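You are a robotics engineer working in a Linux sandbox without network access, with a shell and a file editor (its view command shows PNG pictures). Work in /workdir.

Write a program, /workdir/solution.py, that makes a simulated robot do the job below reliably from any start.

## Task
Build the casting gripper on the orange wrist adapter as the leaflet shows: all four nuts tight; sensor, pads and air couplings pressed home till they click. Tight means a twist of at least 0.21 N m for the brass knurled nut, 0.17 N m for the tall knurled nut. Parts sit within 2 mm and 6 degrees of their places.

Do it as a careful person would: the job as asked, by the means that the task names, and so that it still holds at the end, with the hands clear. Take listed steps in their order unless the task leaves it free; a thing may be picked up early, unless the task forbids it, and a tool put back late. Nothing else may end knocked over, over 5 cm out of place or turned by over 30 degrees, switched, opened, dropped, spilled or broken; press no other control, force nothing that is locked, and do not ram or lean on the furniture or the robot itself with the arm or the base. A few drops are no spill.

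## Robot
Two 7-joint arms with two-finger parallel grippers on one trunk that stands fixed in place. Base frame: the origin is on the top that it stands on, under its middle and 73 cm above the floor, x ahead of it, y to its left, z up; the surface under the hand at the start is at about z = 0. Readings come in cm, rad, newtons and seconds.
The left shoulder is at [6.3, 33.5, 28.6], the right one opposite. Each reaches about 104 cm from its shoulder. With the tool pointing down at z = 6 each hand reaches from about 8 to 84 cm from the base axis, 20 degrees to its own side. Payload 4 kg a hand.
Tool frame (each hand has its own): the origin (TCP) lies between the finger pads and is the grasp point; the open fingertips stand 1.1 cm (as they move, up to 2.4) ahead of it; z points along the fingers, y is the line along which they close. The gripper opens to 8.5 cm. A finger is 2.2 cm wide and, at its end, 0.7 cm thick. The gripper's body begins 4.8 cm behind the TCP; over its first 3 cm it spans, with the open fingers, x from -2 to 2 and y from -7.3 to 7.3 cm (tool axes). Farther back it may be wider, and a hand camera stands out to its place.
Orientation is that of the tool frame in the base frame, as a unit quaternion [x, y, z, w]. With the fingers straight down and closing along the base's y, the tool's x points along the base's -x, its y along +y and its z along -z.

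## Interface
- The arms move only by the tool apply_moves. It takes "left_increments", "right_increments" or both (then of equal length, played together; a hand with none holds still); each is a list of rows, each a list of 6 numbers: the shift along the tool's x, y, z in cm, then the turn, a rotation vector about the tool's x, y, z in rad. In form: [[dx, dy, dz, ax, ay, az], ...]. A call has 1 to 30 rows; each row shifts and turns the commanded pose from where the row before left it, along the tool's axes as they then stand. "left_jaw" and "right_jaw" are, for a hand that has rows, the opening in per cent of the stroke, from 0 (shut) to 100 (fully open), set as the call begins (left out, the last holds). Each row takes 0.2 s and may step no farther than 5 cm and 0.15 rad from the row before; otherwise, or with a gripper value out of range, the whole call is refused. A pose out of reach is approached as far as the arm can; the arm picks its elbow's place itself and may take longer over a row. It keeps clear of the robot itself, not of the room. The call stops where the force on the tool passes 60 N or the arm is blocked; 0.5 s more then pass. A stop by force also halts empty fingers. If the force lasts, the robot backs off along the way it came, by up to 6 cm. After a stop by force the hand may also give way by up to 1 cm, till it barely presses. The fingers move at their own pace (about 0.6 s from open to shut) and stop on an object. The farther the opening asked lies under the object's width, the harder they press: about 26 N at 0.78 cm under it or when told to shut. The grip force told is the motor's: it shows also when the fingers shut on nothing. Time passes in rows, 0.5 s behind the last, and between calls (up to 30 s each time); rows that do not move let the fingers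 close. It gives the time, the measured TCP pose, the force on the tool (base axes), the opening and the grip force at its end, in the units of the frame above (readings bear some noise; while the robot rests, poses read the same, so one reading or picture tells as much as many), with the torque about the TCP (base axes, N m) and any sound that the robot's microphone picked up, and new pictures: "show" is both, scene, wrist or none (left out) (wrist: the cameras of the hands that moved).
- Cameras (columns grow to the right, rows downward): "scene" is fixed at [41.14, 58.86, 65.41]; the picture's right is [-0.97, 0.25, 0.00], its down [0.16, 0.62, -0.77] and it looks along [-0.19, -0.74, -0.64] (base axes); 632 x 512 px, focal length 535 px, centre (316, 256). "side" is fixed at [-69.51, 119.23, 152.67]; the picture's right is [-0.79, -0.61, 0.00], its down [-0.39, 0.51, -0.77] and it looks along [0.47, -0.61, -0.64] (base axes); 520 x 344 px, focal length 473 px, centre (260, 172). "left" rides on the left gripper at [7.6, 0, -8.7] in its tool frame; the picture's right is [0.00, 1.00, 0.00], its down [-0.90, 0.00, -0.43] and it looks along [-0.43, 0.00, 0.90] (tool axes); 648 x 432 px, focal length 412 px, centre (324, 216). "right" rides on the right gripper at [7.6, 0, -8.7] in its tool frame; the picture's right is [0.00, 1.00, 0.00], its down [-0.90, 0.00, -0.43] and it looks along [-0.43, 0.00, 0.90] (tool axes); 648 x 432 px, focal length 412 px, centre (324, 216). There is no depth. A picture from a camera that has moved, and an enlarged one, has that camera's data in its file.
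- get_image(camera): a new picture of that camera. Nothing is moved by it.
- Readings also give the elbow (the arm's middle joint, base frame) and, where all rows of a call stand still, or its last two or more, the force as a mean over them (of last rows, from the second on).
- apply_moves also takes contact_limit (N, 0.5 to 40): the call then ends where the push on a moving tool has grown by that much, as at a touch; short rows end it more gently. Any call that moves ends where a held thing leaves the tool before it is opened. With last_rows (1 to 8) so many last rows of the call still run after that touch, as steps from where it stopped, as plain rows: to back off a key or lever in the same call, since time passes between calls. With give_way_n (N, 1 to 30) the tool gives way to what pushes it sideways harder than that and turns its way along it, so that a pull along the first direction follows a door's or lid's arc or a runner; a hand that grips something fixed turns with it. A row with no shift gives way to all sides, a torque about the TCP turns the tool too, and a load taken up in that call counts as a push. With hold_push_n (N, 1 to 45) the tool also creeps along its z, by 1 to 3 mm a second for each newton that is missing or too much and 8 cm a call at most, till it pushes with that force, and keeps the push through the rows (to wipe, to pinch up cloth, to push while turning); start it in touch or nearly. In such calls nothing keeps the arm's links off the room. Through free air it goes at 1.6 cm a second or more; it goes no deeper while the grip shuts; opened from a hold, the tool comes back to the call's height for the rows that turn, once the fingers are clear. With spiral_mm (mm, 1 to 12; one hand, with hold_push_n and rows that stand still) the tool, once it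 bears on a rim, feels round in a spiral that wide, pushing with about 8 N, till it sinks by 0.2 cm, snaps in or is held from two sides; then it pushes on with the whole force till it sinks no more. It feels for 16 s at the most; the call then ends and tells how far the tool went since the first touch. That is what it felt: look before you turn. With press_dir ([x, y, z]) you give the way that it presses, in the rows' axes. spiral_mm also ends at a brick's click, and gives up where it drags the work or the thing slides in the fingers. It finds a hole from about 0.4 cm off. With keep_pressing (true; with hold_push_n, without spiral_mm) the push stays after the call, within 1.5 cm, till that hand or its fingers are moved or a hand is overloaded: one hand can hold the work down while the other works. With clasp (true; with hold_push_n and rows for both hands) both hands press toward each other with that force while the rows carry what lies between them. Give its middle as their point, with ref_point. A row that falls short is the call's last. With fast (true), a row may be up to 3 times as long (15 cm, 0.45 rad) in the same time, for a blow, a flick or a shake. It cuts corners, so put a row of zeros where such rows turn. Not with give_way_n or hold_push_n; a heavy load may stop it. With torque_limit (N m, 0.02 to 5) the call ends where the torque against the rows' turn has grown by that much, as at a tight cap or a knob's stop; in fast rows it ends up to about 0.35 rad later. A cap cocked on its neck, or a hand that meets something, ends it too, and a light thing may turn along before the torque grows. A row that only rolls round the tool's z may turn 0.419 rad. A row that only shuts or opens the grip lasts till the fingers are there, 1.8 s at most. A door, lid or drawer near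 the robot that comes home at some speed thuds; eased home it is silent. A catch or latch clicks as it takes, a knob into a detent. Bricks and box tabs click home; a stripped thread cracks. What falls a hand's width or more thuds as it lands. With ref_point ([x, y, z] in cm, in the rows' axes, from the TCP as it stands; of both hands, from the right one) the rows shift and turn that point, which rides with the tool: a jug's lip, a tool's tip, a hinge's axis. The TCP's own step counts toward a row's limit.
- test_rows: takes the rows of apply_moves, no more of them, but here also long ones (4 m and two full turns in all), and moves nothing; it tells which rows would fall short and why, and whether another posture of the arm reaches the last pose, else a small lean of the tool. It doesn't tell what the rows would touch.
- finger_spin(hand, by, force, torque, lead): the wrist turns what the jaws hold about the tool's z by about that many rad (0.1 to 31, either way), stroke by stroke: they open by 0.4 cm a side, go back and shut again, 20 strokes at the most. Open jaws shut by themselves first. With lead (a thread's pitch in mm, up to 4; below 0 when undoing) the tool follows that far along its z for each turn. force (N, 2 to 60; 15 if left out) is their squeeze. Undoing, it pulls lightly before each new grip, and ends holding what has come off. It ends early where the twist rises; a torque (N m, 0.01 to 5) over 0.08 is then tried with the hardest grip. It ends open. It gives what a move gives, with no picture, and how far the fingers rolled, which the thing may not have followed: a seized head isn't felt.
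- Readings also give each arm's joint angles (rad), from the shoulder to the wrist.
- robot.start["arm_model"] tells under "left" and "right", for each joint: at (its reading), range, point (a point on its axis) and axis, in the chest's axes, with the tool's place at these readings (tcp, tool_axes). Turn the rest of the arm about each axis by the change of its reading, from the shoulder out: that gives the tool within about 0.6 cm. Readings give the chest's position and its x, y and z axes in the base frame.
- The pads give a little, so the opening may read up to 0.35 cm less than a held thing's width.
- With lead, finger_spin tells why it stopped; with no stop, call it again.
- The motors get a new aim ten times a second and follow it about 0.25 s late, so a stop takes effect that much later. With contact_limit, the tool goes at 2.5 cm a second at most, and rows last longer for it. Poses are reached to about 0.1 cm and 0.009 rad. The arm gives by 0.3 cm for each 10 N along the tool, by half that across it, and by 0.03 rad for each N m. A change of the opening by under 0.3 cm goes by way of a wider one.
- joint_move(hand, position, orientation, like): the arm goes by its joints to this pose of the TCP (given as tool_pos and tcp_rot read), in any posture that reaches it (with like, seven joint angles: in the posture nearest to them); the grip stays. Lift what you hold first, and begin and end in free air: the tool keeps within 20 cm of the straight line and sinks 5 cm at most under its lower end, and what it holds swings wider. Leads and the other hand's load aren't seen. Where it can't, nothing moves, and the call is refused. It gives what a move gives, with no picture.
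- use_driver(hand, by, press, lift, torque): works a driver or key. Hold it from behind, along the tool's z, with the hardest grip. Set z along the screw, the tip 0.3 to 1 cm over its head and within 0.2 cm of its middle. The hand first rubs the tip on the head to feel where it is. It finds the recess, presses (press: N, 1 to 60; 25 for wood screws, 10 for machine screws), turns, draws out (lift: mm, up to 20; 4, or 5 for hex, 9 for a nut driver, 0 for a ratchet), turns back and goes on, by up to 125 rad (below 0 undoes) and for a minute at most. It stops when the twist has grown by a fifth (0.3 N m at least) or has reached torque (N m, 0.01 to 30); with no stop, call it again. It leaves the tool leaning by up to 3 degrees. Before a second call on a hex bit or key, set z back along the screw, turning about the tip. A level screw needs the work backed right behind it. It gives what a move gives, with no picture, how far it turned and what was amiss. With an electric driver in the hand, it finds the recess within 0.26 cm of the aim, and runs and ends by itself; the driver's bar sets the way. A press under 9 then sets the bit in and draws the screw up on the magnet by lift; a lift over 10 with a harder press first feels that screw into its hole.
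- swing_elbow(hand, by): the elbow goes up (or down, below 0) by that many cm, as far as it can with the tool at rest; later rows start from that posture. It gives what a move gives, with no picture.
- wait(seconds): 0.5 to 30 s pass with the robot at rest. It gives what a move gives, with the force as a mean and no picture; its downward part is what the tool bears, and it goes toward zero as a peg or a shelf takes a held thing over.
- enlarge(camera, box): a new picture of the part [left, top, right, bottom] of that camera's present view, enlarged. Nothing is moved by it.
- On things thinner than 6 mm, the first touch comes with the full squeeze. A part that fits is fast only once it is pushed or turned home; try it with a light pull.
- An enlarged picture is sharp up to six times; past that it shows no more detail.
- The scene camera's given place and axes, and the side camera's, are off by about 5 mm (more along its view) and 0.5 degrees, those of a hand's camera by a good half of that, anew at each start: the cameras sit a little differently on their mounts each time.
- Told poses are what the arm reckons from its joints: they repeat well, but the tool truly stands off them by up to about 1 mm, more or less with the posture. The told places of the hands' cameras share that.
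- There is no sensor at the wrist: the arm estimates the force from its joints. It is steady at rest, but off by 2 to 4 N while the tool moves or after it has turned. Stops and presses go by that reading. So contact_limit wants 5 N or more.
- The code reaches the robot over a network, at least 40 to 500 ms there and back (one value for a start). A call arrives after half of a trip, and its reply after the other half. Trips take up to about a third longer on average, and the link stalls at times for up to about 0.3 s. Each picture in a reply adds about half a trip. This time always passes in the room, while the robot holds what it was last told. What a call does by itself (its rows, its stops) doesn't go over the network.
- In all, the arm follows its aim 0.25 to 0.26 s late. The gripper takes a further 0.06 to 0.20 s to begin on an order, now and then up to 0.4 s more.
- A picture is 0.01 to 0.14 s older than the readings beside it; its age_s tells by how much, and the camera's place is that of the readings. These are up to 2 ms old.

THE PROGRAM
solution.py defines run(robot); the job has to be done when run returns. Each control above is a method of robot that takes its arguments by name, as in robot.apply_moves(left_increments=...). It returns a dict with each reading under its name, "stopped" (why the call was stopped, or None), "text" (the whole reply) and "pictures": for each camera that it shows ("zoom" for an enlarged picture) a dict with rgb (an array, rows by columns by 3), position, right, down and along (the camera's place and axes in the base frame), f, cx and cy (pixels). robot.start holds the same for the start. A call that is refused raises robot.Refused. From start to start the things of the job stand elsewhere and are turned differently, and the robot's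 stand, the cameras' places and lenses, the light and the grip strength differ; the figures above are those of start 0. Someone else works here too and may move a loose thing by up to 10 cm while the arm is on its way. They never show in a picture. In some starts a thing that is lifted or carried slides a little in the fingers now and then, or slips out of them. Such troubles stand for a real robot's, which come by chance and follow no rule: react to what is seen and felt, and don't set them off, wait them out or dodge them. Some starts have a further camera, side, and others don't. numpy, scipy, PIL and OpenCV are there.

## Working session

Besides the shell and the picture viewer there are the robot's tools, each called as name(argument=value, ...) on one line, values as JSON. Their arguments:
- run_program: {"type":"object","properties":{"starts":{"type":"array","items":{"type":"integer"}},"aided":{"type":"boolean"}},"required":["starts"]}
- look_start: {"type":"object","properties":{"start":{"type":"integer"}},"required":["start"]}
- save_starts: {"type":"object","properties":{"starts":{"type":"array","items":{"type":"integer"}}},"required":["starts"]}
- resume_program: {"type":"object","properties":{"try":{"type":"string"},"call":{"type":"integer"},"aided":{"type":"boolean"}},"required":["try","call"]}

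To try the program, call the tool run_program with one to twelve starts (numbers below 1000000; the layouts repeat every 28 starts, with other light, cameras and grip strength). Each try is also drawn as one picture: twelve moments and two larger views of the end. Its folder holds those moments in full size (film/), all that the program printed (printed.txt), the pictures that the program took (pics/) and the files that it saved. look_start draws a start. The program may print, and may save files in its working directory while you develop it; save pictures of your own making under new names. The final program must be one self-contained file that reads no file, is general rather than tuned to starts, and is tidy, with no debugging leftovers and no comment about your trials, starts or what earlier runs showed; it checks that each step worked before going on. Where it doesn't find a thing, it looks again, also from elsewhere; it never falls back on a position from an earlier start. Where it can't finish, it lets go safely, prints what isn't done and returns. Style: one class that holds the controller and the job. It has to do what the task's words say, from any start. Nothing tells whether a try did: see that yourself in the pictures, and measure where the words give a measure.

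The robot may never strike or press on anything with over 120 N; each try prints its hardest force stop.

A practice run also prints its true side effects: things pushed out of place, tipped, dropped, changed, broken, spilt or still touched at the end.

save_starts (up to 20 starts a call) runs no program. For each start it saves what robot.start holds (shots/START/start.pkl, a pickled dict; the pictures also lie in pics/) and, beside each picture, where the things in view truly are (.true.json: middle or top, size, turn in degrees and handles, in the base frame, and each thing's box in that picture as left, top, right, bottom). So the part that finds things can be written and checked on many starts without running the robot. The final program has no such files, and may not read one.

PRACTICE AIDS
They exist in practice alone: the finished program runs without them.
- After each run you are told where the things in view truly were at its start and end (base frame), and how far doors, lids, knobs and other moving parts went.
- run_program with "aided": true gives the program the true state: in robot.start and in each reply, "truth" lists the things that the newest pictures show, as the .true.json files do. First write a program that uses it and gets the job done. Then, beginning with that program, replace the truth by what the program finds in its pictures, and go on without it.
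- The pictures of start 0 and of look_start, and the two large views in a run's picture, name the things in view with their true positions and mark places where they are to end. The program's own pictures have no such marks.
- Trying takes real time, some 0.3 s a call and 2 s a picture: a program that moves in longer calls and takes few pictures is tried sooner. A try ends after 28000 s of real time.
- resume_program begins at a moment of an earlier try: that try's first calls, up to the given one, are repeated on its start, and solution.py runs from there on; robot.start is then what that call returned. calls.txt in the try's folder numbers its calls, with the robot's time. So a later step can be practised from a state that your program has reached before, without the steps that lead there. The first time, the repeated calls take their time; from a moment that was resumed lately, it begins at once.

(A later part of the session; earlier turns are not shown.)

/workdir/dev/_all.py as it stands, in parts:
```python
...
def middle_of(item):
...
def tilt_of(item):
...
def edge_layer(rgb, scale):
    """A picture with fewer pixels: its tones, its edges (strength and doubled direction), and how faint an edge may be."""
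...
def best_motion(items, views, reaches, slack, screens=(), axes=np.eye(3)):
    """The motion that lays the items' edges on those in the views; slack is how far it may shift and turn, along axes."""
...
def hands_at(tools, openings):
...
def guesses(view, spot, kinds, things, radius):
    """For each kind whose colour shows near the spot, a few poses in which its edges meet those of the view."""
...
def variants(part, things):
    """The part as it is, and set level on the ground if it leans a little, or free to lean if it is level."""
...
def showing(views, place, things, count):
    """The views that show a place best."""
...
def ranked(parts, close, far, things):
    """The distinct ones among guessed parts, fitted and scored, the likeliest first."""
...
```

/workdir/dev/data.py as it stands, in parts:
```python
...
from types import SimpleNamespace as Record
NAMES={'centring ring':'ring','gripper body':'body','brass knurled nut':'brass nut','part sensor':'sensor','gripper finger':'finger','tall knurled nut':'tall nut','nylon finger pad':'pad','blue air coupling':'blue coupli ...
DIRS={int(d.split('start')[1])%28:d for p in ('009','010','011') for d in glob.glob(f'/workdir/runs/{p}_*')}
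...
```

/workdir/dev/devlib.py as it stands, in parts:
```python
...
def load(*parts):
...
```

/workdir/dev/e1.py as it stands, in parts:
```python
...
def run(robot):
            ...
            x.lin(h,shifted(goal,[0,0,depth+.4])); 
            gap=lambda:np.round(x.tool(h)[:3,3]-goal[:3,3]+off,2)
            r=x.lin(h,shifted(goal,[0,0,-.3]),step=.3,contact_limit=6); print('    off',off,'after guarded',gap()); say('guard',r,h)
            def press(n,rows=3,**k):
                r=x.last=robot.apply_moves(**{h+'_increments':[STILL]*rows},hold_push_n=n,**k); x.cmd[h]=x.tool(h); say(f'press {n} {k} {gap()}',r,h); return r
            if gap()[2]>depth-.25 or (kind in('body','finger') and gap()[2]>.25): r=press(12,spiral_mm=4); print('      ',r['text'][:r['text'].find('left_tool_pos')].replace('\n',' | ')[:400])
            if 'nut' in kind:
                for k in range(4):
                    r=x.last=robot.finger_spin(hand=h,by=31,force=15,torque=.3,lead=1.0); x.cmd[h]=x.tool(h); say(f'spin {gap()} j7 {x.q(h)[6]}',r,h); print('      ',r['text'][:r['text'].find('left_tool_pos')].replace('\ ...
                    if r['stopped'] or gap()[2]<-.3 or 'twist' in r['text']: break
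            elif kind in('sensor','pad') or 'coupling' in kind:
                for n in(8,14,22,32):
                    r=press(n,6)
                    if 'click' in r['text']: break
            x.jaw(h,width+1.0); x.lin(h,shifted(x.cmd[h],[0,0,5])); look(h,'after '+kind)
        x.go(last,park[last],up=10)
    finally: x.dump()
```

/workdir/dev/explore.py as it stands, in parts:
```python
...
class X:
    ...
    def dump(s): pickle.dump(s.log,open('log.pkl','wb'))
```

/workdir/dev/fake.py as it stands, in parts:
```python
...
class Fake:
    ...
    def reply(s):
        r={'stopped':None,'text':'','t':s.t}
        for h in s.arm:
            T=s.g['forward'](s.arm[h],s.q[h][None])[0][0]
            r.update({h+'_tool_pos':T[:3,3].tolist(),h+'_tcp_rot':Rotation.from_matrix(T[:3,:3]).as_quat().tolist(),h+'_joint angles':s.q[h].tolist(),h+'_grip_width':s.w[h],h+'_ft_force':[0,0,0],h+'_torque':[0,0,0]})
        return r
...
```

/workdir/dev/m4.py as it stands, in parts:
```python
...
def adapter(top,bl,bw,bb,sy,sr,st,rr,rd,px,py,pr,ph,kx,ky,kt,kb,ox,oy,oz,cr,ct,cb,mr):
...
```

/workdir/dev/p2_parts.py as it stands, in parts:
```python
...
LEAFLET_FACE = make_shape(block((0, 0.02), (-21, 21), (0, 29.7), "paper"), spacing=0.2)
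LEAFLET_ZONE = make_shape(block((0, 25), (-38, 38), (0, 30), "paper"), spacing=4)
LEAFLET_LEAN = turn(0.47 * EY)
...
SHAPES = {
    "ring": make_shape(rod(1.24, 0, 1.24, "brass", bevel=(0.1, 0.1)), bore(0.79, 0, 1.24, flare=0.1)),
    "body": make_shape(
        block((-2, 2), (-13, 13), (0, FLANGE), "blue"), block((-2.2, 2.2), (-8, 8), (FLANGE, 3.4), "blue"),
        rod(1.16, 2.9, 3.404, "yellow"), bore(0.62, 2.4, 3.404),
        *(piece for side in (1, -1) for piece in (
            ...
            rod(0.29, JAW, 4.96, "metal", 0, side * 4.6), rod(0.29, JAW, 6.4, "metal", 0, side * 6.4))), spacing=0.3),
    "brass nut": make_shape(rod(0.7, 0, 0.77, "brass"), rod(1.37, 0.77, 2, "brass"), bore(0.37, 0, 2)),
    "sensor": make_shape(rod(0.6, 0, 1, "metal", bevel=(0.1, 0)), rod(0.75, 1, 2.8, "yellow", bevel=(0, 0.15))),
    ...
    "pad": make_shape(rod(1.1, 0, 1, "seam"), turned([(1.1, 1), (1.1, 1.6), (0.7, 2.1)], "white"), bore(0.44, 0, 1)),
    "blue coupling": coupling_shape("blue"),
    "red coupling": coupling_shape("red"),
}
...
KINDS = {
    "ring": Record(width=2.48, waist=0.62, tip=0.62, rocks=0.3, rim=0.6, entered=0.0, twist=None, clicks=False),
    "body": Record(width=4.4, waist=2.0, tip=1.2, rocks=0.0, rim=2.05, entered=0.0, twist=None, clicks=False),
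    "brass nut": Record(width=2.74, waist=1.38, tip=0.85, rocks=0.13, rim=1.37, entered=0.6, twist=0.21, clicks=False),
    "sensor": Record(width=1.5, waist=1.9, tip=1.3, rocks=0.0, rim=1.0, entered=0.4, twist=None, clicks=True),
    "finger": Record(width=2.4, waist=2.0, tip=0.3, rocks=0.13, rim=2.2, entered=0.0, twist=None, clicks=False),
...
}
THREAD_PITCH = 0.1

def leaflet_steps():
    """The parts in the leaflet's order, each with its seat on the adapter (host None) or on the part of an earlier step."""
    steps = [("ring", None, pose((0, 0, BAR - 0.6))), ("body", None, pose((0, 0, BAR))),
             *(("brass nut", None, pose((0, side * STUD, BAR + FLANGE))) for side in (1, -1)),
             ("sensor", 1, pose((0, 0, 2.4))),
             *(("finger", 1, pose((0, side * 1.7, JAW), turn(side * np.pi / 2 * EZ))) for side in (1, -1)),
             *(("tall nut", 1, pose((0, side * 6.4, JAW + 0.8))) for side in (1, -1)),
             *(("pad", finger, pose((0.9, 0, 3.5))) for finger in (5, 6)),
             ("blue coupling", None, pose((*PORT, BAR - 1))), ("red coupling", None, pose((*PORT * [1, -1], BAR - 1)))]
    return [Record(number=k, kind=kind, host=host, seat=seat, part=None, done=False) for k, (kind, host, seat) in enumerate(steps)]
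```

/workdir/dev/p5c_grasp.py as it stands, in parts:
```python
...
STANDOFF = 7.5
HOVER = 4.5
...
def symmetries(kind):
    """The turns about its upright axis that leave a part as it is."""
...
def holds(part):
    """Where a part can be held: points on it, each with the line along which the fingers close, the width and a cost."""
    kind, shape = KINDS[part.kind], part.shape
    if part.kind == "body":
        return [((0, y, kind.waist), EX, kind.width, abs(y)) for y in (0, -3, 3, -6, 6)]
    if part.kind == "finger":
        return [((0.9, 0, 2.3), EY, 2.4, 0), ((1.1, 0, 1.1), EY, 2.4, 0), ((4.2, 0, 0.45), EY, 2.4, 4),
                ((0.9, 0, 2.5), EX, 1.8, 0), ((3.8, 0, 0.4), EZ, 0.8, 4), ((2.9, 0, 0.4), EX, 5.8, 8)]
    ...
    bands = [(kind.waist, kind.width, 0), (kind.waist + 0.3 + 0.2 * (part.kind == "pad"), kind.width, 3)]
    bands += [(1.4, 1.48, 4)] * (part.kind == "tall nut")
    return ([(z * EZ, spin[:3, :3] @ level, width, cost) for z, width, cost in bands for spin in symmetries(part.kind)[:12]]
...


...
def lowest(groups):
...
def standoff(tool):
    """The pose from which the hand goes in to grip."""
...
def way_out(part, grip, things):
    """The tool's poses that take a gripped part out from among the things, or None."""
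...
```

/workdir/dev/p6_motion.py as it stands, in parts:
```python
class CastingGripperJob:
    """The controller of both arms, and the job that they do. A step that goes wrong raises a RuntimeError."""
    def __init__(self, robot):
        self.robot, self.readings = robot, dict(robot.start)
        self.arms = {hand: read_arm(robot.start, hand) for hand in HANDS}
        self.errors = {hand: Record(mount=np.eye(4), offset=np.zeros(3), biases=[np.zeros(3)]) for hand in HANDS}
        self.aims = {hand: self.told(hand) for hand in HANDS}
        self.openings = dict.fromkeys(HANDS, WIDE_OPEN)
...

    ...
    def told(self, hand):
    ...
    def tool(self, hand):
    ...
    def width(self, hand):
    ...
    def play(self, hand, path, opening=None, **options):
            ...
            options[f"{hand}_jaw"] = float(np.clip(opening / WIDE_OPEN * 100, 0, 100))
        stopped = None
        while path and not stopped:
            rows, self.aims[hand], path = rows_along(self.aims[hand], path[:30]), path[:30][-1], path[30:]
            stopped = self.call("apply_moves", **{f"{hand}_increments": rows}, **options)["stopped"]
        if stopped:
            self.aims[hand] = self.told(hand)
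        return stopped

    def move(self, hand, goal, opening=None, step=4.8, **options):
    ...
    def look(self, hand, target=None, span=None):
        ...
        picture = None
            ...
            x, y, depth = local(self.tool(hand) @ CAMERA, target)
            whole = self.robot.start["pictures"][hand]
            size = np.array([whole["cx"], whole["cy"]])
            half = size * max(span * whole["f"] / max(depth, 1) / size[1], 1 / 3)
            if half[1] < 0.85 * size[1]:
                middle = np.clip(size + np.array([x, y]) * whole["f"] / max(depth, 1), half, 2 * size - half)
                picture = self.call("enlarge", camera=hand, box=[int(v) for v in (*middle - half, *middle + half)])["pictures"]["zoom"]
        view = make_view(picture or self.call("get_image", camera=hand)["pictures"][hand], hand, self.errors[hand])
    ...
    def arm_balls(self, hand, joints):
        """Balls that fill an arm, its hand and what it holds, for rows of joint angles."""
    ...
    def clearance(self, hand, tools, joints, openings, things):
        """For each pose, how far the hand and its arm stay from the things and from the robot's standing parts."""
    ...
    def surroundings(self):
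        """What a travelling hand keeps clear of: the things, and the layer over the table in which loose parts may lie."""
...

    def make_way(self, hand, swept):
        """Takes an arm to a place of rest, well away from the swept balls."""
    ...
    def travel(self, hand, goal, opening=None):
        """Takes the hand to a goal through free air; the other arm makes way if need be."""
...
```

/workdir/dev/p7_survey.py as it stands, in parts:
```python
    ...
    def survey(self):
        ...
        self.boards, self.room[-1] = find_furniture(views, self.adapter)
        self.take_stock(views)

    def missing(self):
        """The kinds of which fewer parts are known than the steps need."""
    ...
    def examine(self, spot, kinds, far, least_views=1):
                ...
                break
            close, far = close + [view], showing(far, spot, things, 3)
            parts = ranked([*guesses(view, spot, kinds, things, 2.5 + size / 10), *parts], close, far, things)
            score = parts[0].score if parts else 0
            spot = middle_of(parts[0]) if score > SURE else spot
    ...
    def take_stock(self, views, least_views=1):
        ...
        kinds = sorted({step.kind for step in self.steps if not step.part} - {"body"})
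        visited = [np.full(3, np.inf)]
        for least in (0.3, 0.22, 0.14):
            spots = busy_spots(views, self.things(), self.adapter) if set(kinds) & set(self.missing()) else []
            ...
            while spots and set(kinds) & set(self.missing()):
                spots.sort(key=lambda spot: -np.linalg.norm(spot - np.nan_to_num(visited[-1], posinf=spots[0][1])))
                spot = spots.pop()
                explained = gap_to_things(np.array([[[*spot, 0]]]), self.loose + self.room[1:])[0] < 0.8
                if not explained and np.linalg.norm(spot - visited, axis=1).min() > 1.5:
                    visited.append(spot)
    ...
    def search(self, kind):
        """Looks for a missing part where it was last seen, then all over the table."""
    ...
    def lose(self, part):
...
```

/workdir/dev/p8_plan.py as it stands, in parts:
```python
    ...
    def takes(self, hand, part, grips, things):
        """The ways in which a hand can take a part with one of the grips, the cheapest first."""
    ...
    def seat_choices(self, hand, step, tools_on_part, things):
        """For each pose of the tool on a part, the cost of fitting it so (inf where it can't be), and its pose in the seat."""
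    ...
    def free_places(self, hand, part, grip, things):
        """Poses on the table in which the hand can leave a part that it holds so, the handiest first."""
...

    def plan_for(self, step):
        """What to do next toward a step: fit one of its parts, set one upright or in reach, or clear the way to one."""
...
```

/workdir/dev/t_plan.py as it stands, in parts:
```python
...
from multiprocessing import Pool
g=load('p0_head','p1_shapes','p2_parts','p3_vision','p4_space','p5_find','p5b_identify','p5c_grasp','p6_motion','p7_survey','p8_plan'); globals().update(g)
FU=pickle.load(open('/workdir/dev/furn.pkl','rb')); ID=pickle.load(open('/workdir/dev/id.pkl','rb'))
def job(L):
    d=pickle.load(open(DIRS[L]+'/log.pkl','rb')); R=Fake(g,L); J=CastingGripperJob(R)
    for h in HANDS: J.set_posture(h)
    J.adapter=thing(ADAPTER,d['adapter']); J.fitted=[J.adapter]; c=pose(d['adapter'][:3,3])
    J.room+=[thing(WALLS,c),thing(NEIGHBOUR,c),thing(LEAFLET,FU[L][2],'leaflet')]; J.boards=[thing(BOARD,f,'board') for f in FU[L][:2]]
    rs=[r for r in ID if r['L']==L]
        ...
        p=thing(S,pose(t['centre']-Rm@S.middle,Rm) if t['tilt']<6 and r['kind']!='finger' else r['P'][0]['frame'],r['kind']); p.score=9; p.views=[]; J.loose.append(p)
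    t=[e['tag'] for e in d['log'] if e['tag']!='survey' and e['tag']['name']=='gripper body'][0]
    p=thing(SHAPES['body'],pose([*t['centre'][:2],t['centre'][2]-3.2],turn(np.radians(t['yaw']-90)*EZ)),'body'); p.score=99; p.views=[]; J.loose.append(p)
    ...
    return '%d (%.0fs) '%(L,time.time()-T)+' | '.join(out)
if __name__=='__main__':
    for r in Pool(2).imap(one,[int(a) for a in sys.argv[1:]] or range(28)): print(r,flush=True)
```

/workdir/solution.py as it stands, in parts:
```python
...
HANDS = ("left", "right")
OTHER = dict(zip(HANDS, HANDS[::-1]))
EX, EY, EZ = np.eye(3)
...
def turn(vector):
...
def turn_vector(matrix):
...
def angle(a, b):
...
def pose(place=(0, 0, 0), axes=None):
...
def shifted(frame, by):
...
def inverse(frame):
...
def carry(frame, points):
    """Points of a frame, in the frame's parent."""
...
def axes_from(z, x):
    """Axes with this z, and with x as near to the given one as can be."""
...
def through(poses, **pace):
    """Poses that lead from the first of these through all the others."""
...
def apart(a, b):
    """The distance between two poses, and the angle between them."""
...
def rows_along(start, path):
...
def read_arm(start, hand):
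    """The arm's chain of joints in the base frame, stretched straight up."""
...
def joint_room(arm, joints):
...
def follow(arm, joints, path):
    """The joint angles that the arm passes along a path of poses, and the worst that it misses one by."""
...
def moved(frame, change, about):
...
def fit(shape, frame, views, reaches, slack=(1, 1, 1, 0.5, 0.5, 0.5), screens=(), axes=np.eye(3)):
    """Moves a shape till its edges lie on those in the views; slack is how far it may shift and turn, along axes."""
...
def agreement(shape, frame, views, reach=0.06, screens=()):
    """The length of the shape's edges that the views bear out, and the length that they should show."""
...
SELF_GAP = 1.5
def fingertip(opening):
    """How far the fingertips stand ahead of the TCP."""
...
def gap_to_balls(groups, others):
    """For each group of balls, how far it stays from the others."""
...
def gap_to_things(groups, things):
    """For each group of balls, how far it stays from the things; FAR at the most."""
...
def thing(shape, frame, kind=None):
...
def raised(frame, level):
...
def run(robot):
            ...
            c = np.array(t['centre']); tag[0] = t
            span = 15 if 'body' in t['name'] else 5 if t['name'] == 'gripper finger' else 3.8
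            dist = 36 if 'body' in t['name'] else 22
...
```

```bash
cd /workdir/dev
python3 - <<'E'
import re
p='p6_motion.py'; s=open(p).read()
s=s.replace('''        self.arms = {hand: read_arm(robot.start, hand) for hand in HANDS}
''','''        self.arms = {hand: read_arm(robot.start, hand) for hand in HANDS}
        self.lenses = {hand: [robot.start["pictures"][hand][key] for key in ("f", "cx", "cy")] for hand in HANDS}
''')
s=s.replace('''            whole = self.robot.start["pictures"][hand]
            size = np.array([whole["cx"], whole["cy"]])
            half = size * max(span * whole["f"] / max(depth, 1) / size[1], 1 / 3)
            if half[1] < 0.85 * size[1]:
                middle = np.clip(size + np.array([x, y]) * whole["f"] / max(depth, 1), half, 2 * size - half)
''','''            scale, centre = self.lenses[hand][0] / max(depth, 1), np.array(self.lenses[hand][1:])
            half = centre * max(span * scale / centre[1], 1 / 3)
            if half[1] < 0.85 * centre[1]:
                middle = np.clip(centre + np.array([x, y]) * scale, half, 2 * centre - half)
''')
s=s.replace('''        stopped = None
        while path and not stopped:
            rows, self.aims[hand], path = rows_along(self.aims[hand], path[:30]), path[:30][-1], path[30:]
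            stopped = self.call("apply_moves", **{f"{hand}_increments": rows}, **options)["stopped"]
        if stopped:
            self.aims[hand] = self.told(hand)
        return stopped
''','''        for first in range(0, len(path), 30):
            start, part = self.aims[hand], path[first:first + 30]
            stopped = self.call("apply_moves", **{f"{hand}_increments": rows_along(start, part)}, **options)["stopped"]
            self.aims[hand] = self.told(hand) if stopped else part[-1]
            if stopped and "on the row's line" in stopped:
                self.aims[hand] = min(through([start] + part, step=0.02, swing=0.01),
                                      key=lambda passed: np.dot(apart(passed, self.told(hand)), (1, 2)))
            self.check_hold(hand, stopped)
            if stopped:
                return stopped
        return None

    def check_hold(self, hand, stopped):
        part = self.held[hand]
        if part and (self.width(hand) < part.grip.width / 2 or "left the tool" in str(stopped)):
            part.frame, self.held[hand] = self.tool(hand) @ part.in_hand, None
            self.lose(part)
            raise RuntimeError(f"the {part.kind} slipped out of the {hand} hand")
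''')
open(p,'w').write(s)

p='p7_survey.py'; s=open(p).read()
s=s.replace('''            close, far = close + [view], showing(far, spot, things, 3)
            parts = ranked([*guesses(view, spot, kinds, things, 2.5 + size / 10), *parts], close, far, things)
''','''            close = close + [view]
            parts = ranked([*guesses(view, spot, kinds, things, 2.5 + size / 10), *parts], close, showing(far, spot, things, 3), things)
''')
s=s.replace('''        visited = [np.full(3, np.inf)]
''','''        visited = []
''')
s=s.replace('''                spots.sort(key=lambda spot: -np.linalg.norm(spot - np.nan_to_num(visited[-1], posinf=spots[0][1])))
                spot = spots.pop()
''','''                spot = spots.pop(np.argmin(cdist(spots, visited[-1:] or spots[:1])))
''')
s=s.replace('''np.linalg.norm(spot - visited, axis=1).min() > 1.5:''','''all(np.linalg.norm(spot - seen) > 1.5 for seen in visited):''')
open(p,'w').write(s)
E
cat > p9_job.py <<'E'

    # ------------------------------------------------------------ taking a part and putting it down

    def settle(self, hand, goal, near, true, **options):
        """Brings the tool within near cm and true rad of a goal, aiming past it by what the arm falls short."""
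        aim = goal
        for _ in range(4):
            stopped = self.move(hand, aim, **options)
            distance, twist = apart(self.tool(hand), goal)
            if stopped or (distance < near and twist < true):
                break
            aim = goal @ inverse(self.tool(hand)) @ aim

    def take(self, plan):
        """Looks at a part from close by, grips it and lifts it out from among the other things."""
        hand, part, grip, things = plan.hand, plan.part, plan.grip, self.things(without=plan.part)
        self.travel(hand, standoff(part.frame @ grip.tool), grip.opening)
        self.confirm(part, self.look(hand, middle_of(part), part.shape.radius + 3))
        if not any(self.takes(hand, part, [grip], things)):
            raise RuntimeError(f"the {part.kind} needs another grip")
        goal = part.frame @ grip.tool
        self.move(hand, standoff(goal))
        self.move(hand, goal, contact_limit=9)
        if apart(self.tool(hand), goal)[0] > 0.45:
            raise RuntimeError(f"the {hand} hand met something on its way to the {part.kind}")
        self.play(hand, [self.aim(hand)], 0)
        if not -0.45 < self.width(hand) - grip.width < 0.3:
            self.play(hand, [self.aim(hand)], grip.opening)
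            self.lose(part)
            raise RuntimeError(f"the {hand} hand did not get hold of the {part.kind}")
        miss = inverse(goal) @ self.tool(hand)
        part.in_hand = inverse(grip.tool @ pose(miss[:3, 3] * [1, 0, 1], turn(turn_vector(miss[:3, :3]) * EY)))
        part.grip, self.held[hand] = grip, part
        self.loose = [t for t in self.loose if t is not part]
        if self.play(hand, through([self.aim(hand)] + way_out(part, grip, things), step=1.0), contact_limit=20):
            raise RuntimeError(f"the {part.kind} caught on something")

    def measure_hold(self, hand, view):
        """Learns from a view how the part sits in the fingers; tells whether it has slid."""
        part = self.held[hand]
        before, axes = view.tool @ part.in_hand, view.tool[:3, :3]
        still = fit(part.shape, before, [view], (0.25, 0.2, 0.12, 0.08, 0.06), (0.15, 0.06, 0.06, 0.03, 0.04, 0.03), axes=axes)
        slid = [fit(part.shape, moved(before, np.r_[axes @ shift, tilt * axes[:, 1]], view.tool[:3, 3] + 1.5 * axes[:, 2]), [view],
                    (0.5, 0.4, 0.3, 0.2, 0.12, 0.08, 0.06), (0.4, 0.06, 0.4, 0.03, 0.2, 0.03), axes=axes)
                for shift, tilt in ((np.zeros(3), 0), (0.6 * EZ, 0), (np.zeros(3), 0.25), (np.zeros(3), -0.25))]
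        frame = max([still] + slid, key=lambda f: np.dot(agreement(part.shape, f, [view]), (1 + 0.1 * (f is still), -0.3)))
        part.in_hand = inverse(view.tool) @ frame
        distance, twist = apart(before, frame)
        return distance > 0.6 or twist > 0.12

    def height(self, hand, place):
        """How high the held part is over a place."""
        return (self.tool(hand) @ self.held[hand].in_hand)[2, 3] - place[2, 3]

    def lower(self, hand, by, step, force):
        """Lowers the hand in short steps, till it pushes with a force at the most."""
        return self.move(hand, shifted(self.aim(hand), -by * EZ), step=step, contact_limit=force)

    def release(self, hand, opening):
        self.held[hand] = None
        self.play(hand, [self.aim(hand)], opening)

    def withdraw(self, hand):
        self.move(hand, standoff(self.aim(hand)), step=2.5)

    def put_down(self, hand, place):
        """Leaves the held part on the table, in about this pose."""
        part = self.held[hand]
        self.travel(hand, shifted(place, STANDOFF * EZ) @ inverse(part.in_hand))
        self.measure_hold(hand, self.look(hand))
        goal = place @ inverse(part.in_hand)
        self.move(hand, raised(shifted(goal, 0.8 * EZ), goal[2, 3] + 0.4 - lowest(hands_at([goal], part.grip.width))[0]), step=2.5)
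        for _ in range(2):
            if self.height(hand, place) > 0.25:
                self.lower(hand, self.height(hand, place) + 0.35, 0.12, 5)
        part.frame, part.views = place, []
        part.frame = list(variants(part, []))[-1].frame if 0.02 < tilt_of(part) < 0.4 else place
        self.release(hand, part.grip.width + 1.4)
        self.loose.append(part)
        self.withdraw(hand)

    def put_aside(self, hand):
        """Leaves the held part in a free place, standing as well as the grip allows."""
        part, grip = self.held[hand], self.held[hand].grip
        rest = getattr(grip, "rest", pose())
        grip = Record(tool=inverse(part.in_hand), opening=grip.width + 1.4, rest=rest)
        place = next(self.free_places(hand, part, grip, self.things()), None)
        if place is None:
            raise RuntimeError(f"there is no place for the {part.kind}")
        self.put_down(hand, place)

    def shift_part(self, plan):
        self.take(plan)
        self.put_down(plan.hand, plan.place)

    # ------------------------------------------------------------ fitting a part

    def seen_motion(self, view, step, screens):
        """The motion from where the step's seat is thought to be to where a view shows it."""
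        motion = best_motion(self.fitted, [view], (0.3, 0.2, 0.15, 0.1, 0.07), (0.15, 0.15, 0.05, 0.002, 0.002, 0.005), screens)
        if step.host is None:
            return motion
        host = self.steps[step.host].part
        others = [thing(t.shape, motion @ t.frame) for t in self.fitted if t is not host]
        return best_motion([thing(host.shape, motion @ host.frame)], [view], (0.12, 0.08, 0.06),
                           (0.05, 0.05, 0.02, 0.002, 0.002, 0.01), screens + others) @ motion

    def feel_for_seat(self, hand):
        """Feels round in a spiral till the held part sinks; tells whether it did."""
        down = (-self.aim(hand)[2, :3]).tolist()
        if self.play(hand, [self.aim(hand)] * 3, hold_push_n=12, spiral_mm=3, press_dir=down):
            return True
        self.move(hand, shifted(self.aim(hand), 3 * EZ), step=1.0)
        self.aims[hand] = self.told(hand)
        return False

    def enter(self, hand, kind, seat):
        """Lowers the held part into its seat, as far as it goes without force; tells whether it got there."""
        goal = shifted(seat, (kind.rim + 0.4) * EZ) @ inverse(self.held[hand].in_hand)
        self.move(hand, shifted(goal, 0.6 * EZ), step=2.0)
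        self.settle(hand, goal, 0.07, 0.004 if self.held[hand].kind == "body" else 0.012)
        for attempt in range(3):
            if attempt and not self.feel_for_seat(hand):
                return False
            self.lower(hand, self.height(hand, seat) - kind.entered + 0.35, 0.2, 6)
            if self.height(hand, seat) < kind.entered + 0.33:
                return True
        return False

    def insert(self, hand, step):
        """Brings the held part over its seat, aims by a view of both and enters it; returns the seat as seen."""
        part, kind = self.held[hand], KINDS[step.kind]
        for _ in range(5):
            (cost,), (seat,) = self.seat_choices(hand, step, [shifted(inverse(part.in_hand), 0.3 * EZ)], self.things())
            if cost == np.inf:
                break
            self.travel(hand, shifted(seat, (kind.rim + HOVER) * EZ) @ inverse(part.in_hand))
            view = self.look(hand)
            if self.measure_hold(hand, view):
                continue
            seat = self.seen_motion(view, step, [thing(part.shape, view.tool @ part.in_hand)]) @ seat
            if self.enter(hand, kind, seat):
                return seat
            self.move(hand, raised(self.aim(hand), view.tool[2, 3]), step=1.0)
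        raise RuntimeError(f"the {step.kind} does not go into its seat")

    def press_home(self, hand, step, seat):
        """Presses the held part in till it clicks, if need be again with the shut fingertips."""
        kind = KINDS[step.kind]
        self.lower(hand, 1.6, 0.2, 22)
        self.release(hand, kind.width + 0.8)
        top = carry(seat, SHAPES[step.kind].high[2] * EZ)
        over = pose(top + (fingertip(0) + kind.entered + 0.7) * EZ, axes_from(-EZ, self.aim(hand)[:3, 0]))
        for force in (28, 38):
            if "snap" in self.sounds:
                return
            self.move(hand, over, step=1.5)
            self.settle(hand, over, 0.1, 0.02, opening=0)
            self.lower(hand, 3, 0.2, force)
        if "snap" not in self.sounds:
            raise RuntimeError(f"the {step.kind} did not click")

    def roll_room(self, hand, axis, opening):
        """The rolls about its axis that the tool can take from this pose, in steps, in the way that tightens."""
        arm, ends = self.arms[hand], []
        for sign in (-1, 1):
            tools = np.array([axis @ pose(axes=turn(sign * ROLL_STEP * k * EZ)) for k in range(1, 27)])
            joints = follow(arm, self.joints(hand), tools)[0][1:]
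            free = (joint_room(arm, joints) > 0.12) & (self.clearance(hand, tools, joints, opening, self.things()) > 0.05)
            other = self.arm_balls(OTHER[hand], self.joints(OTHER[hand]))[0]
            free &= gap_to_balls(self.arm_balls(hand, joints), other) > 2 * SELF_GAP
            ends.append(sign * np.argmin(np.append(free, False)))
        return max(ends[0], ends[1] - 26), ends[1]

    def screw_home(self, hand, step, seat):
        """Runs the held nut down its stud in long strokes, and tightens it."""
        kind = KINDS[step.kind]
        place = (self.tool(hand) @ self.held[hand].in_hand)[:3, 3] * [1, 1, 0] + seat[2, 3] * EZ
        axis = pose(place + (kind.tip + 0.15 + fingertip(kind.width)) * EZ, axes_from(-EZ, self.aim(hand)[:3, 0]))
        loose, light = kind.width + 0.7, kind.width - 0.55
        self.release(hand, loose)
        self.move(hand, axis, step=1.0)
        first, last = self.roll_room(hand, axis, loose)
        rolled = [axis @ pose(axes=turn(ROLL_STEP * k * EZ)) for k in range(first, last + 1)]
        at, left = -first, 2 * np.pi * kind.entered / THREAD_PITCH
        while left > 0 and len(rolled) > 6:
            stroke = rolled[at:][:int(left / ROLL_STEP) + 2]
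            if self.play(hand, stroke[:1] * 2 + [shifted(tool, -0.1 * EZ) for tool in stroke], light, torque_limit=0.35):
                break
            left, end = left - ROLL_STEP * (len(stroke) - 1), at + len(stroke) - 1
            at = 0 if left > 0 else min(end, len(rolled) // 2)
            self.play(hand, [self.aim(hand)] * 2 + rolled[at:end + 1][::-1], loose)
        for _ in range(4):
            stopped = self.call("finger_spin", hand=hand, by=31, force=15, torque=1.45 * kind.twist, lead=10 * THREAD_PITCH)["stopped"]
            self.aims[hand], self.openings[hand] = self.told(hand), self.width(hand)
            if stopped:
                break
        if "twist" not in str(stopped):
            raise RuntimeError(f"the {step.kind} did not get tight")

    def seen_in_seat(self, hand, step, seat):
        """The pose of a step's part as a new view shows it, given the pose of its seat."""
        shape, kind = SHAPES[step.kind], KINDS[step.kind]
        view = self.look(hand)
        motion = self.seen_motion(view, step, [thing(shape, seat)])
        seat = min(self.seat(step) @ symmetries(step.kind), key=lambda frame: apart(frame, seat)[1])
        screens = [thing(t.shape, motion @ t.frame) for t in self.fitted]
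        frames = [fit(shape, shifted(motion @ seat, up * EZ), [view], (0.15, 0.1, 0.08, 0.06), (0.04, 0.04, 0.15, 0.01, 0.01, 0.02), screens)
                  for up in (0, 0.3, 0.6, kind.rim)]
        scores = [agreement(shape, frame, [view], 0.07, screens) for frame in frames]
        best = np.argmax(np.dot(scores, (1, -0.3)))
        return inverse(motion) @ frames[best], seat, np.divide(*scores[best])

    def fit_part(self, hand, step):
        """Seats the held part, makes it fast and checks by eye that it is in its place."""
        part, kind, self.sounds = self.held[hand], KINDS[step.kind], ""
        seat = self.insert(hand, step)
        part.frame = seat
        try:
            if kind.twist:
                self.screw_home(hand, step, seat)
            elif kind.clicks:
                self.press_home(hand, step, seat)
            else:
                self.release(hand, kind.width + 0.8)
            self.withdraw(hand)
            frame, seat, shown = self.seen_in_seat(hand, step, seat)
            distance, twist = apart(frame, seat)
            if shown < 0.25 or distance > 0.25 or twist > 0.08:
                raise RuntimeError(f"the {step.kind} is not in its place")
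        except RuntimeError:
            self.lose(part)
            raise
        part.frame, step.part = seat, part
        self.fitted.append(part)

    # ------------------------------------------------------------ the job

    def recover(self):
        """Backs both hands out of whatever they are near, and sets down what they hold."""
        for hand in HANDS:
            if gap_to_things(hands_at([self.tool(hand)], self.width(hand)), self.surroundings())[0] < 0.5:
                self.move(hand, shifted(self.aim(hand), STANDOFF * EZ) if self.held[hand] else standoff(self.aim(hand)), step=1.5)
            if self.held[hand]:
                self.put_aside(hand)

    def persist(self, piece_of_work, *arguments):
        """Repeats a piece of work till it tells that it is done, recovering from what goes wrong."""
        troubles = 0
        for _ in range(ROUNDS):
            try:
                if troubles:
                    self.recover()
                if piece_of_work(*arguments):
                    return
            except RuntimeError as trouble:
                troubles += 1
                print(f"Setback: {trouble}.")
        raise RuntimeError("the setbacks do not end")

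    def clear_adapter(self):
        """Moves one of the parts that the growing gripper would hem in; tells whether none is left."""
        plan = next(filter(None, map(self.early_plan, self.loose)), None)
        if plan:
            self.shift_part(plan)
        return not plan

    def advance(self, step):
        """Does the next thing toward a step; tells whether the step is done."""
        if not any(part.kind == step.kind for part in self.loose):
            self.search(step.kind)
        plan = self.plan_for(step)
        if plan.place is not None:
            self.shift_part(plan)
            return False
        self.take(plan)
        self.fit_part(plan.hand, step)
        return True

    def stand_clear(self):
        for hand in HANDS:
            if self.adapter:
                self.make_way(hand, np.array([[*middle_of(self.adapter), 15]]))

    def build(self):
        try:
            self.survey()
            self.persist(self.clear_adapter)
            for step in self.steps:
                self.persist(self.advance, step)
        except RuntimeError as trouble:
            print(f"Giving up: {trouble}.")
            self.recover()
        self.stand_clear()
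        undone = [step.kind for step in self.steps if not step.part]
        print("Not fitted: " + ", ".join(undone) + "." if undone else "The gripper is built.")


def run(robot):
    CastingGripperJob(robot).build()
E
sed -i 's/^THREAD_PITCH = 0.1/THREAD_PITCH = 0.1\nROLL_STEP = 0.24\nROUNDS = 12/; s/, part=None, done=False)/, part=None)/' p2_parts.py
cat > w1.py <<'E'


# ================================================================ development wrapper
RESUME = None
ONLY = None


def run(robot):
    import pickle, traceback, os, time, sys, io
    np.set_printoptions(precision=2, suppress=True, linewidth=200)
    G = globals(); here = os.getcwd(); os.makedirs('v', exist_ok=True)
    named = {id(G[k]): k for k in ('ADAPTER', 'TABLE', 'WALLS', 'NEIGHBOUR', 'CLUTTER', 'LEAFLET', 'LEAFLET_ZONE', 'BOARD')}
    named.update({id(s): 'S:' + k for k, s in SHAPES.items()})
    out = open('log.txt', 'w'); N = Record(calls=0, views=0, depth=0, truth={}, cpu=time.process_time())
    class P(pickle.Pickler):
        def persistent_id(s, o):
            if id(o) in named: return named[id(o)]
            if o is robot: return 'robot'
            if isinstance(o, Record) and hasattr(o, 'layers') and hasattr(o, 'file'): return ('view', o.file, o.camera.tolist(), o.doubt)
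    def load_view(f):
        v = Record(**U(open(f + '.pkl', 'rb')).load()); v.rgb = cv2.imread(f + '.png')[..., ::-1].copy()
        v.layers = [edge_layer(v.rgb, s) for s in (1, 2, 4)]; v.tones = v.layers[0].tones; return v
    class U(pickle.Unpickler):
        def persistent_load(s, k):
            if k == 'robot': return robot
            if isinstance(k, tuple): v = load_view(k[1]); v.camera = np.array(k[2]); v.doubt = k[3]; return v
            return SHAPES[k[2:]] if k.startswith('S:') else G[k]
    def log(*a): print('%4d %6.1f' % (N.calls, J.readings['t']), '  ' * N.depth, *a, file=out, flush=True)
    def short(x):
        if isinstance(x, np.ndarray) and x.shape == (4, 4): return '%s/%s' % (x[:3, 3], np.degrees([angle(x[:3, 2], EZ), np.arctan2(x[1, 0], x[0, 0])]).round(1))
        if isinstance(x, Record):
            if hasattr(x, 'layers'): return 'v%s' % os.path.basename(x.file)
            if hasattr(x, 'grip') and hasattr(x, 'gap'): return 'plan(%s %s c%.0f g%.2f tool %s open %.1f place %s)' % (x.hand, short(x.part), x.cost, x.gap, short(x.part.frame @ x.grip.tool), x.grip.opening, short(x.place))
            if hasattr(x, 'number'): return 'step%d:%s' % (x.number, x.kind)
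            if hasattr(x, 'shape'): return '%s@%s T%.0f s%.1f' % (x.kind, middle_of(x), np.degrees(tilt_of(x)), getattr(x, 'score', 0))
            return '.'
        if isinstance(x, (list, tuple)): return '[' + ','.join(map(short, x)) + ']' if len(x) < 4 else '[%d]' % len(x)
        if isinstance(x, (float, np.floating)): return '%.2f' % x
        return getattr(x, '__name__', None) or str(x)[:150]
    NAMES = {'ring': 'centring ring', 'body': 'gripper body', 'brass nut': 'brass knurled nut', 'sensor': 'part sensor', 'finger': 'gripper finger', 'tall nut': 'tall knurled nut', 'pad': 'nylon finger pad', 'blue coupling': 'blue air coupling', 'red coupling': 'red air coupling'}
    def versus(kind, frame):
        m = carry(frame, SHAPES[kind].middle); ts = [t for t in J.readings.get('truth') or [] if t['name'] == NAMES[kind]]
        if not ts: return 'no truth'
        t = min(ts, key=lambda t: np.linalg.norm(t['centre'] - m))
        return 'est-true %s tilt %.1f true %s yaw %.1f true %s' % (m - t['centre'], np.degrees(angle(frame[:3, 2], EZ)), t['tilt'], np.degrees(np.arctan2(frame[1, 0], frame[0, 0])), t['yaw'])
    class Dev(CastingGripperJob):
        def call(s, control, **k):
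            r = CastingGripperJob.call(s, control, **k); N.calls += 1
            if r.get('heard'): log('HEARD', r['heard'])
            if control == 'finger_spin': log('spin', r['stopped'], r.get('fingers rolled'), r.get('strokes'), s.joints(k['hand']), s.tool(k['hand'])[:3, 3], 'w', s.width(k['hand']))
            return r
        def play(s, hand, path, opening=None, **k):
            try: r = 'EXC'; r = CastingGripperJob.play(s, hand, path, opening, **k); return r
            finally:
                T, A = s.tool(hand), s.aim(hand)
                log('play', hand[0], len(path), short(opening), {a: short(b) for a, b in k.items()} or '', 'at', T[:3, 3], 'err', T[:3, 3] - A[:3, 3], (1000 * turn_vector(T[:3, :3] @ A[:3, :3].T)).round().astype(int),
                    'F', np.round(s.readings[hand + '_ft_force']).astype(int), 'Tz', s.readings[hand + '_torque'][2], 'w', s.width(hand), 'q', s.joints(hand).round(1), (r or '').replace('the commanded pose', 'cp')[:110])
        def look(s, hand, target=None, span=None):
            v = CastingGripperJob.look(s, hand, target, span); N.views += 1; v.file = '%s/v/%03d' % (here, N.views)
            cv2.imwrite(v.file + '.png', v.rgb[..., ::-1]); d = {k: x for k, x in vars(v).items() if k not in ('rgb', 'layers', 'tones')}
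            d.update(truth=s.readings.get('truth'), things=[thing(t.shape, t.frame, t.kind) for t in s.boards + s.fitted + s.loose], held=s.held[hand] and thing(s.held[hand].shape, v.tool @ s.held[hand].in_hand, s.held[hand].kind))
            P(open(v.file + '.pkl', 'wb')).dump(d); log('look', hand[0], 'v%03d' % N.views, 'cam-tcp', v.tool[:3, 3] - s.tool(hand)[:3, 3]); return v
        def confirm(s, part, view):
            before = part.frame; CastingGripperJob.confirm(s, part, view); log('moved', short(apart(before, part.frame)), short(part), versus(part.kind, part.frame))
        def measure_hold(s, hand, view):
            p = s.held[hand]; b = p.in_hand; r = CastingGripperJob.measure_hold(s, hand, view)
            log('in hand change', carry(p.in_hand, p.shape.middle) - carry(b, p.shape.middle), np.degrees(turn_vector(p.in_hand[:3, :3] @ b[:3, :3].T)), 'agree', np.round(agreement(p.shape, view.tool @ p.in_hand, [view]), 1), versus(p.kind, view.tool @ p.in_hand)); return r
        def seen_motion(s, view, step, screens):
            m = CastingGripperJob.seen_motion(s, view, step, screens); f = s.seat(step); log('seat motion', (m @ f)[:3, 3] - f[:3, 3], (1000 * turn_vector(m[:3, :3])).round()); return m
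        def seen_in_seat(s, hand, step, seat):
            r = CastingGripperJob.seen_in_seat(s, hand, step, seat); log('seen-seat', r[0][:3, 3] - r[1][:3, 3], short(apart(r[0], r[1])), 'shown %.2f' % r[2], versus(step.kind, r[0])); return r
        def lower(s, hand, by, step, force):
            return CastingGripperJob.lower(s, hand, by, step, force)
        def height(s, hand, place):
            h = CastingGripperJob.height(s, hand, place); log('off', (s.tool(hand) @ s.held[hand].in_hand)[:3, 3] - place[:3, 3]) if N.last != N.calls else 0; N.last = N.calls; return h
        def examine(s, spot, kinds, far, least_views=1):
            n = len(s.loose); CastingGripperJob.examine(s, spot, kinds, far, least_views)
            log('examined', spot, *([short(s.loose[-1]), versus(s.loose[-1].kind, s.loose[-1].frame)] if len(s.loose) > n else ['nothing']))
        def survey(s):
            if not s.adapter: CastingGripperJob.survey(s); log('adapter', short(s.adapter.frame), 'missing', s.missing())
        def persist(s, work, *a):
            if (a and a[0].part) or (not a and s.steps[0].part): return
            if a and ONLY is not None and a[0].number > ONLY: raise KeyboardInterrupt
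            CastingGripperJob.persist(s, work, *a)
    N.last = -1
    def checkpoint(name):
        J.readings.pop('pictures', None); P(open('%s/ck%04d.pkl' % (here, N.calls), 'wb')).dump(vars(J))
    def traced(name):
        f = getattr(Dev, name)
        def g(s, *a, **k):
            if name in ('advance', 'clear_adapter', 'recover'): checkpoint(name)
            log('>', name, *map(short, a)); N.depth += 1; c = time.process_time()
            try: r = f(s, *a, **k)
            except RuntimeError as e: N.depth -= 1; log('!', name, e); raise
            N.depth -= 1
            if r is not None and name not in ('advance',): log('<', name, short(r), 'cpu %.0f' % (time.process_time() - c))
            return r
        g.__name__ = name; setattr(Dev, name, g)
    for name in TRACED: traced(name)
    if robot.start['t'] > 0:
        J = Dev.__new__(Dev); vars(J).update(U(open(RESUME, 'rb')).load()); J.readings.update(robot.start); N.calls = int(RESUME[-8:-4])
    else:
        J = Dev(robot)
    try:
        J.build()
    except (Exception, KeyboardInterrupt):
        log(traceback.format_exc()); print(traceback.format_exc()[-300:])
    print('t %.0f calls %d cpu %.0f' % (J.readings['t'], N.calls, time.process_time() - N.cpu))


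TRACED = ('advance', 'clear_adapter', 'recover', 'take', 'put_down', 'put_aside', 'insert', 'enter', 'feel_for_seat', 'press_home', 'screw_home', 'roll_room',
          'search', 'take_stock', 'plan_for', 'make_way', 'set_posture', 'stand_clear')
E
cat > mk.sh <<'E'
#!/bin/sh
# usage: mk.sh [final | dev [checkpoint [last step]]]
cd /workdir/dev; P="p0_head p1_shapes p2_parts p3_vision p4_space p5_find p5b_identify p5c_grasp p6_motion p7_survey p8_plan p9_job"
if [ "$1" = final ]; then ./build.sh $P; else ./build.sh $P w1
[ -n "$2" ] && sed -i "s|^RESUME = None|RESUME = '/workdir/runs/$2.pkl'|" ../solution.py
[ -n "$3" ] && sed -i "s|^ONLY = None|ONLY = $3|" ../solution.py; fi; wc -l ../solution.py
E
chmod +x mk.sh; ./mk.sh dev; python3 -m pyflakes ../solution.py 2>&1 | head
```

```text
2038 ../solution.py
python3.13: No module named pyflakes
```

```bash
cd /workdir/dev; sed -i "s/'p8_plan'); globals/'p8_plan','p9_job'); globals/" t_plan.py; cat > t_dry.py <<'E'
from t_plan import *
def dry(L):
    J=job(L); R=J.robot; T=time.time(); out=[]
    J.confirm=lambda part,view:None
    J.seen_in_seat=lambda h,s,seat:(seat,seat,1)
    J.survey=lambda:None
    take=J.take; am=R.apply_moves; cur=[0]
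    def tk(plan): cur[0]=plan.grip.width; take(plan)
    J.take=tk
    def moves(**k):
        r=am(**k)
        for h in HANDS:
            if k.get(h+'_jaw')==0: R.w[h]=cur[0]
        r=R.reply(); r['heard']='snap'; return r
    R.apply_moves=moves
    def spin(hand,**k): r=R.reply(); r['stopped']='twist'; return r
    R.finger_spin=spin
    J.lower=lambda h,by,step,force:J.move(h,shifted(J.aim(h),-min(by-.35,2.5 if force<10 else .3)*EZ),step=step)
    rr=J.roll_room
    def roll(*a): r=rr(*a); out.append(r); return r
    J.roll_room=roll
    J.build()
    return L,round(R.t),len(R.log),round(time.time()-T),out,sum(l[1]=='J' for l in R.log)
if __name__=='__main__':
    for r in Pool(2).imap(dry,[int(a) for a in sys.argv[1:]] or range(28)): print(r,flush=True)
E
timeout 500 python3 t_dry.py 11 26 21 12 2>&1 | tail -40
```

```text
(11, 689, 264, 9, [(np.int64(-8), np.int64(18)), (np.int64(-9), np.int64(17)), (np.int64(-5), np.int64(21)), (np.int64(-2), np.int64(24))], 2)
(26, 695, 274, 11, [(np.int64(-12), np.int64(14)), (np.int64(-10), np.int64(16)), (np.int64(-2), np.int64(24)), (np.int64(-5), np.int64(21))], 2)
(21, 710, 272, 14, [(np.int64(-10), np.int64(16)), (np.int64(-6), np.int64(20)), (np.int64(-9), np.int64(17)), (np.int64(-3), np.int64(23))], 2)
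The gripper is built.
The gripper is built.
The gripper is built.
The gripper is built.
(12, 722, 285, 14, [(np.int64(-9), np.int64(17)), (np.int64(-2), np.int64(24)), (np.int64(-7), np.int64(19)), (np.int64(-9), np.int64(17))], 2)
```

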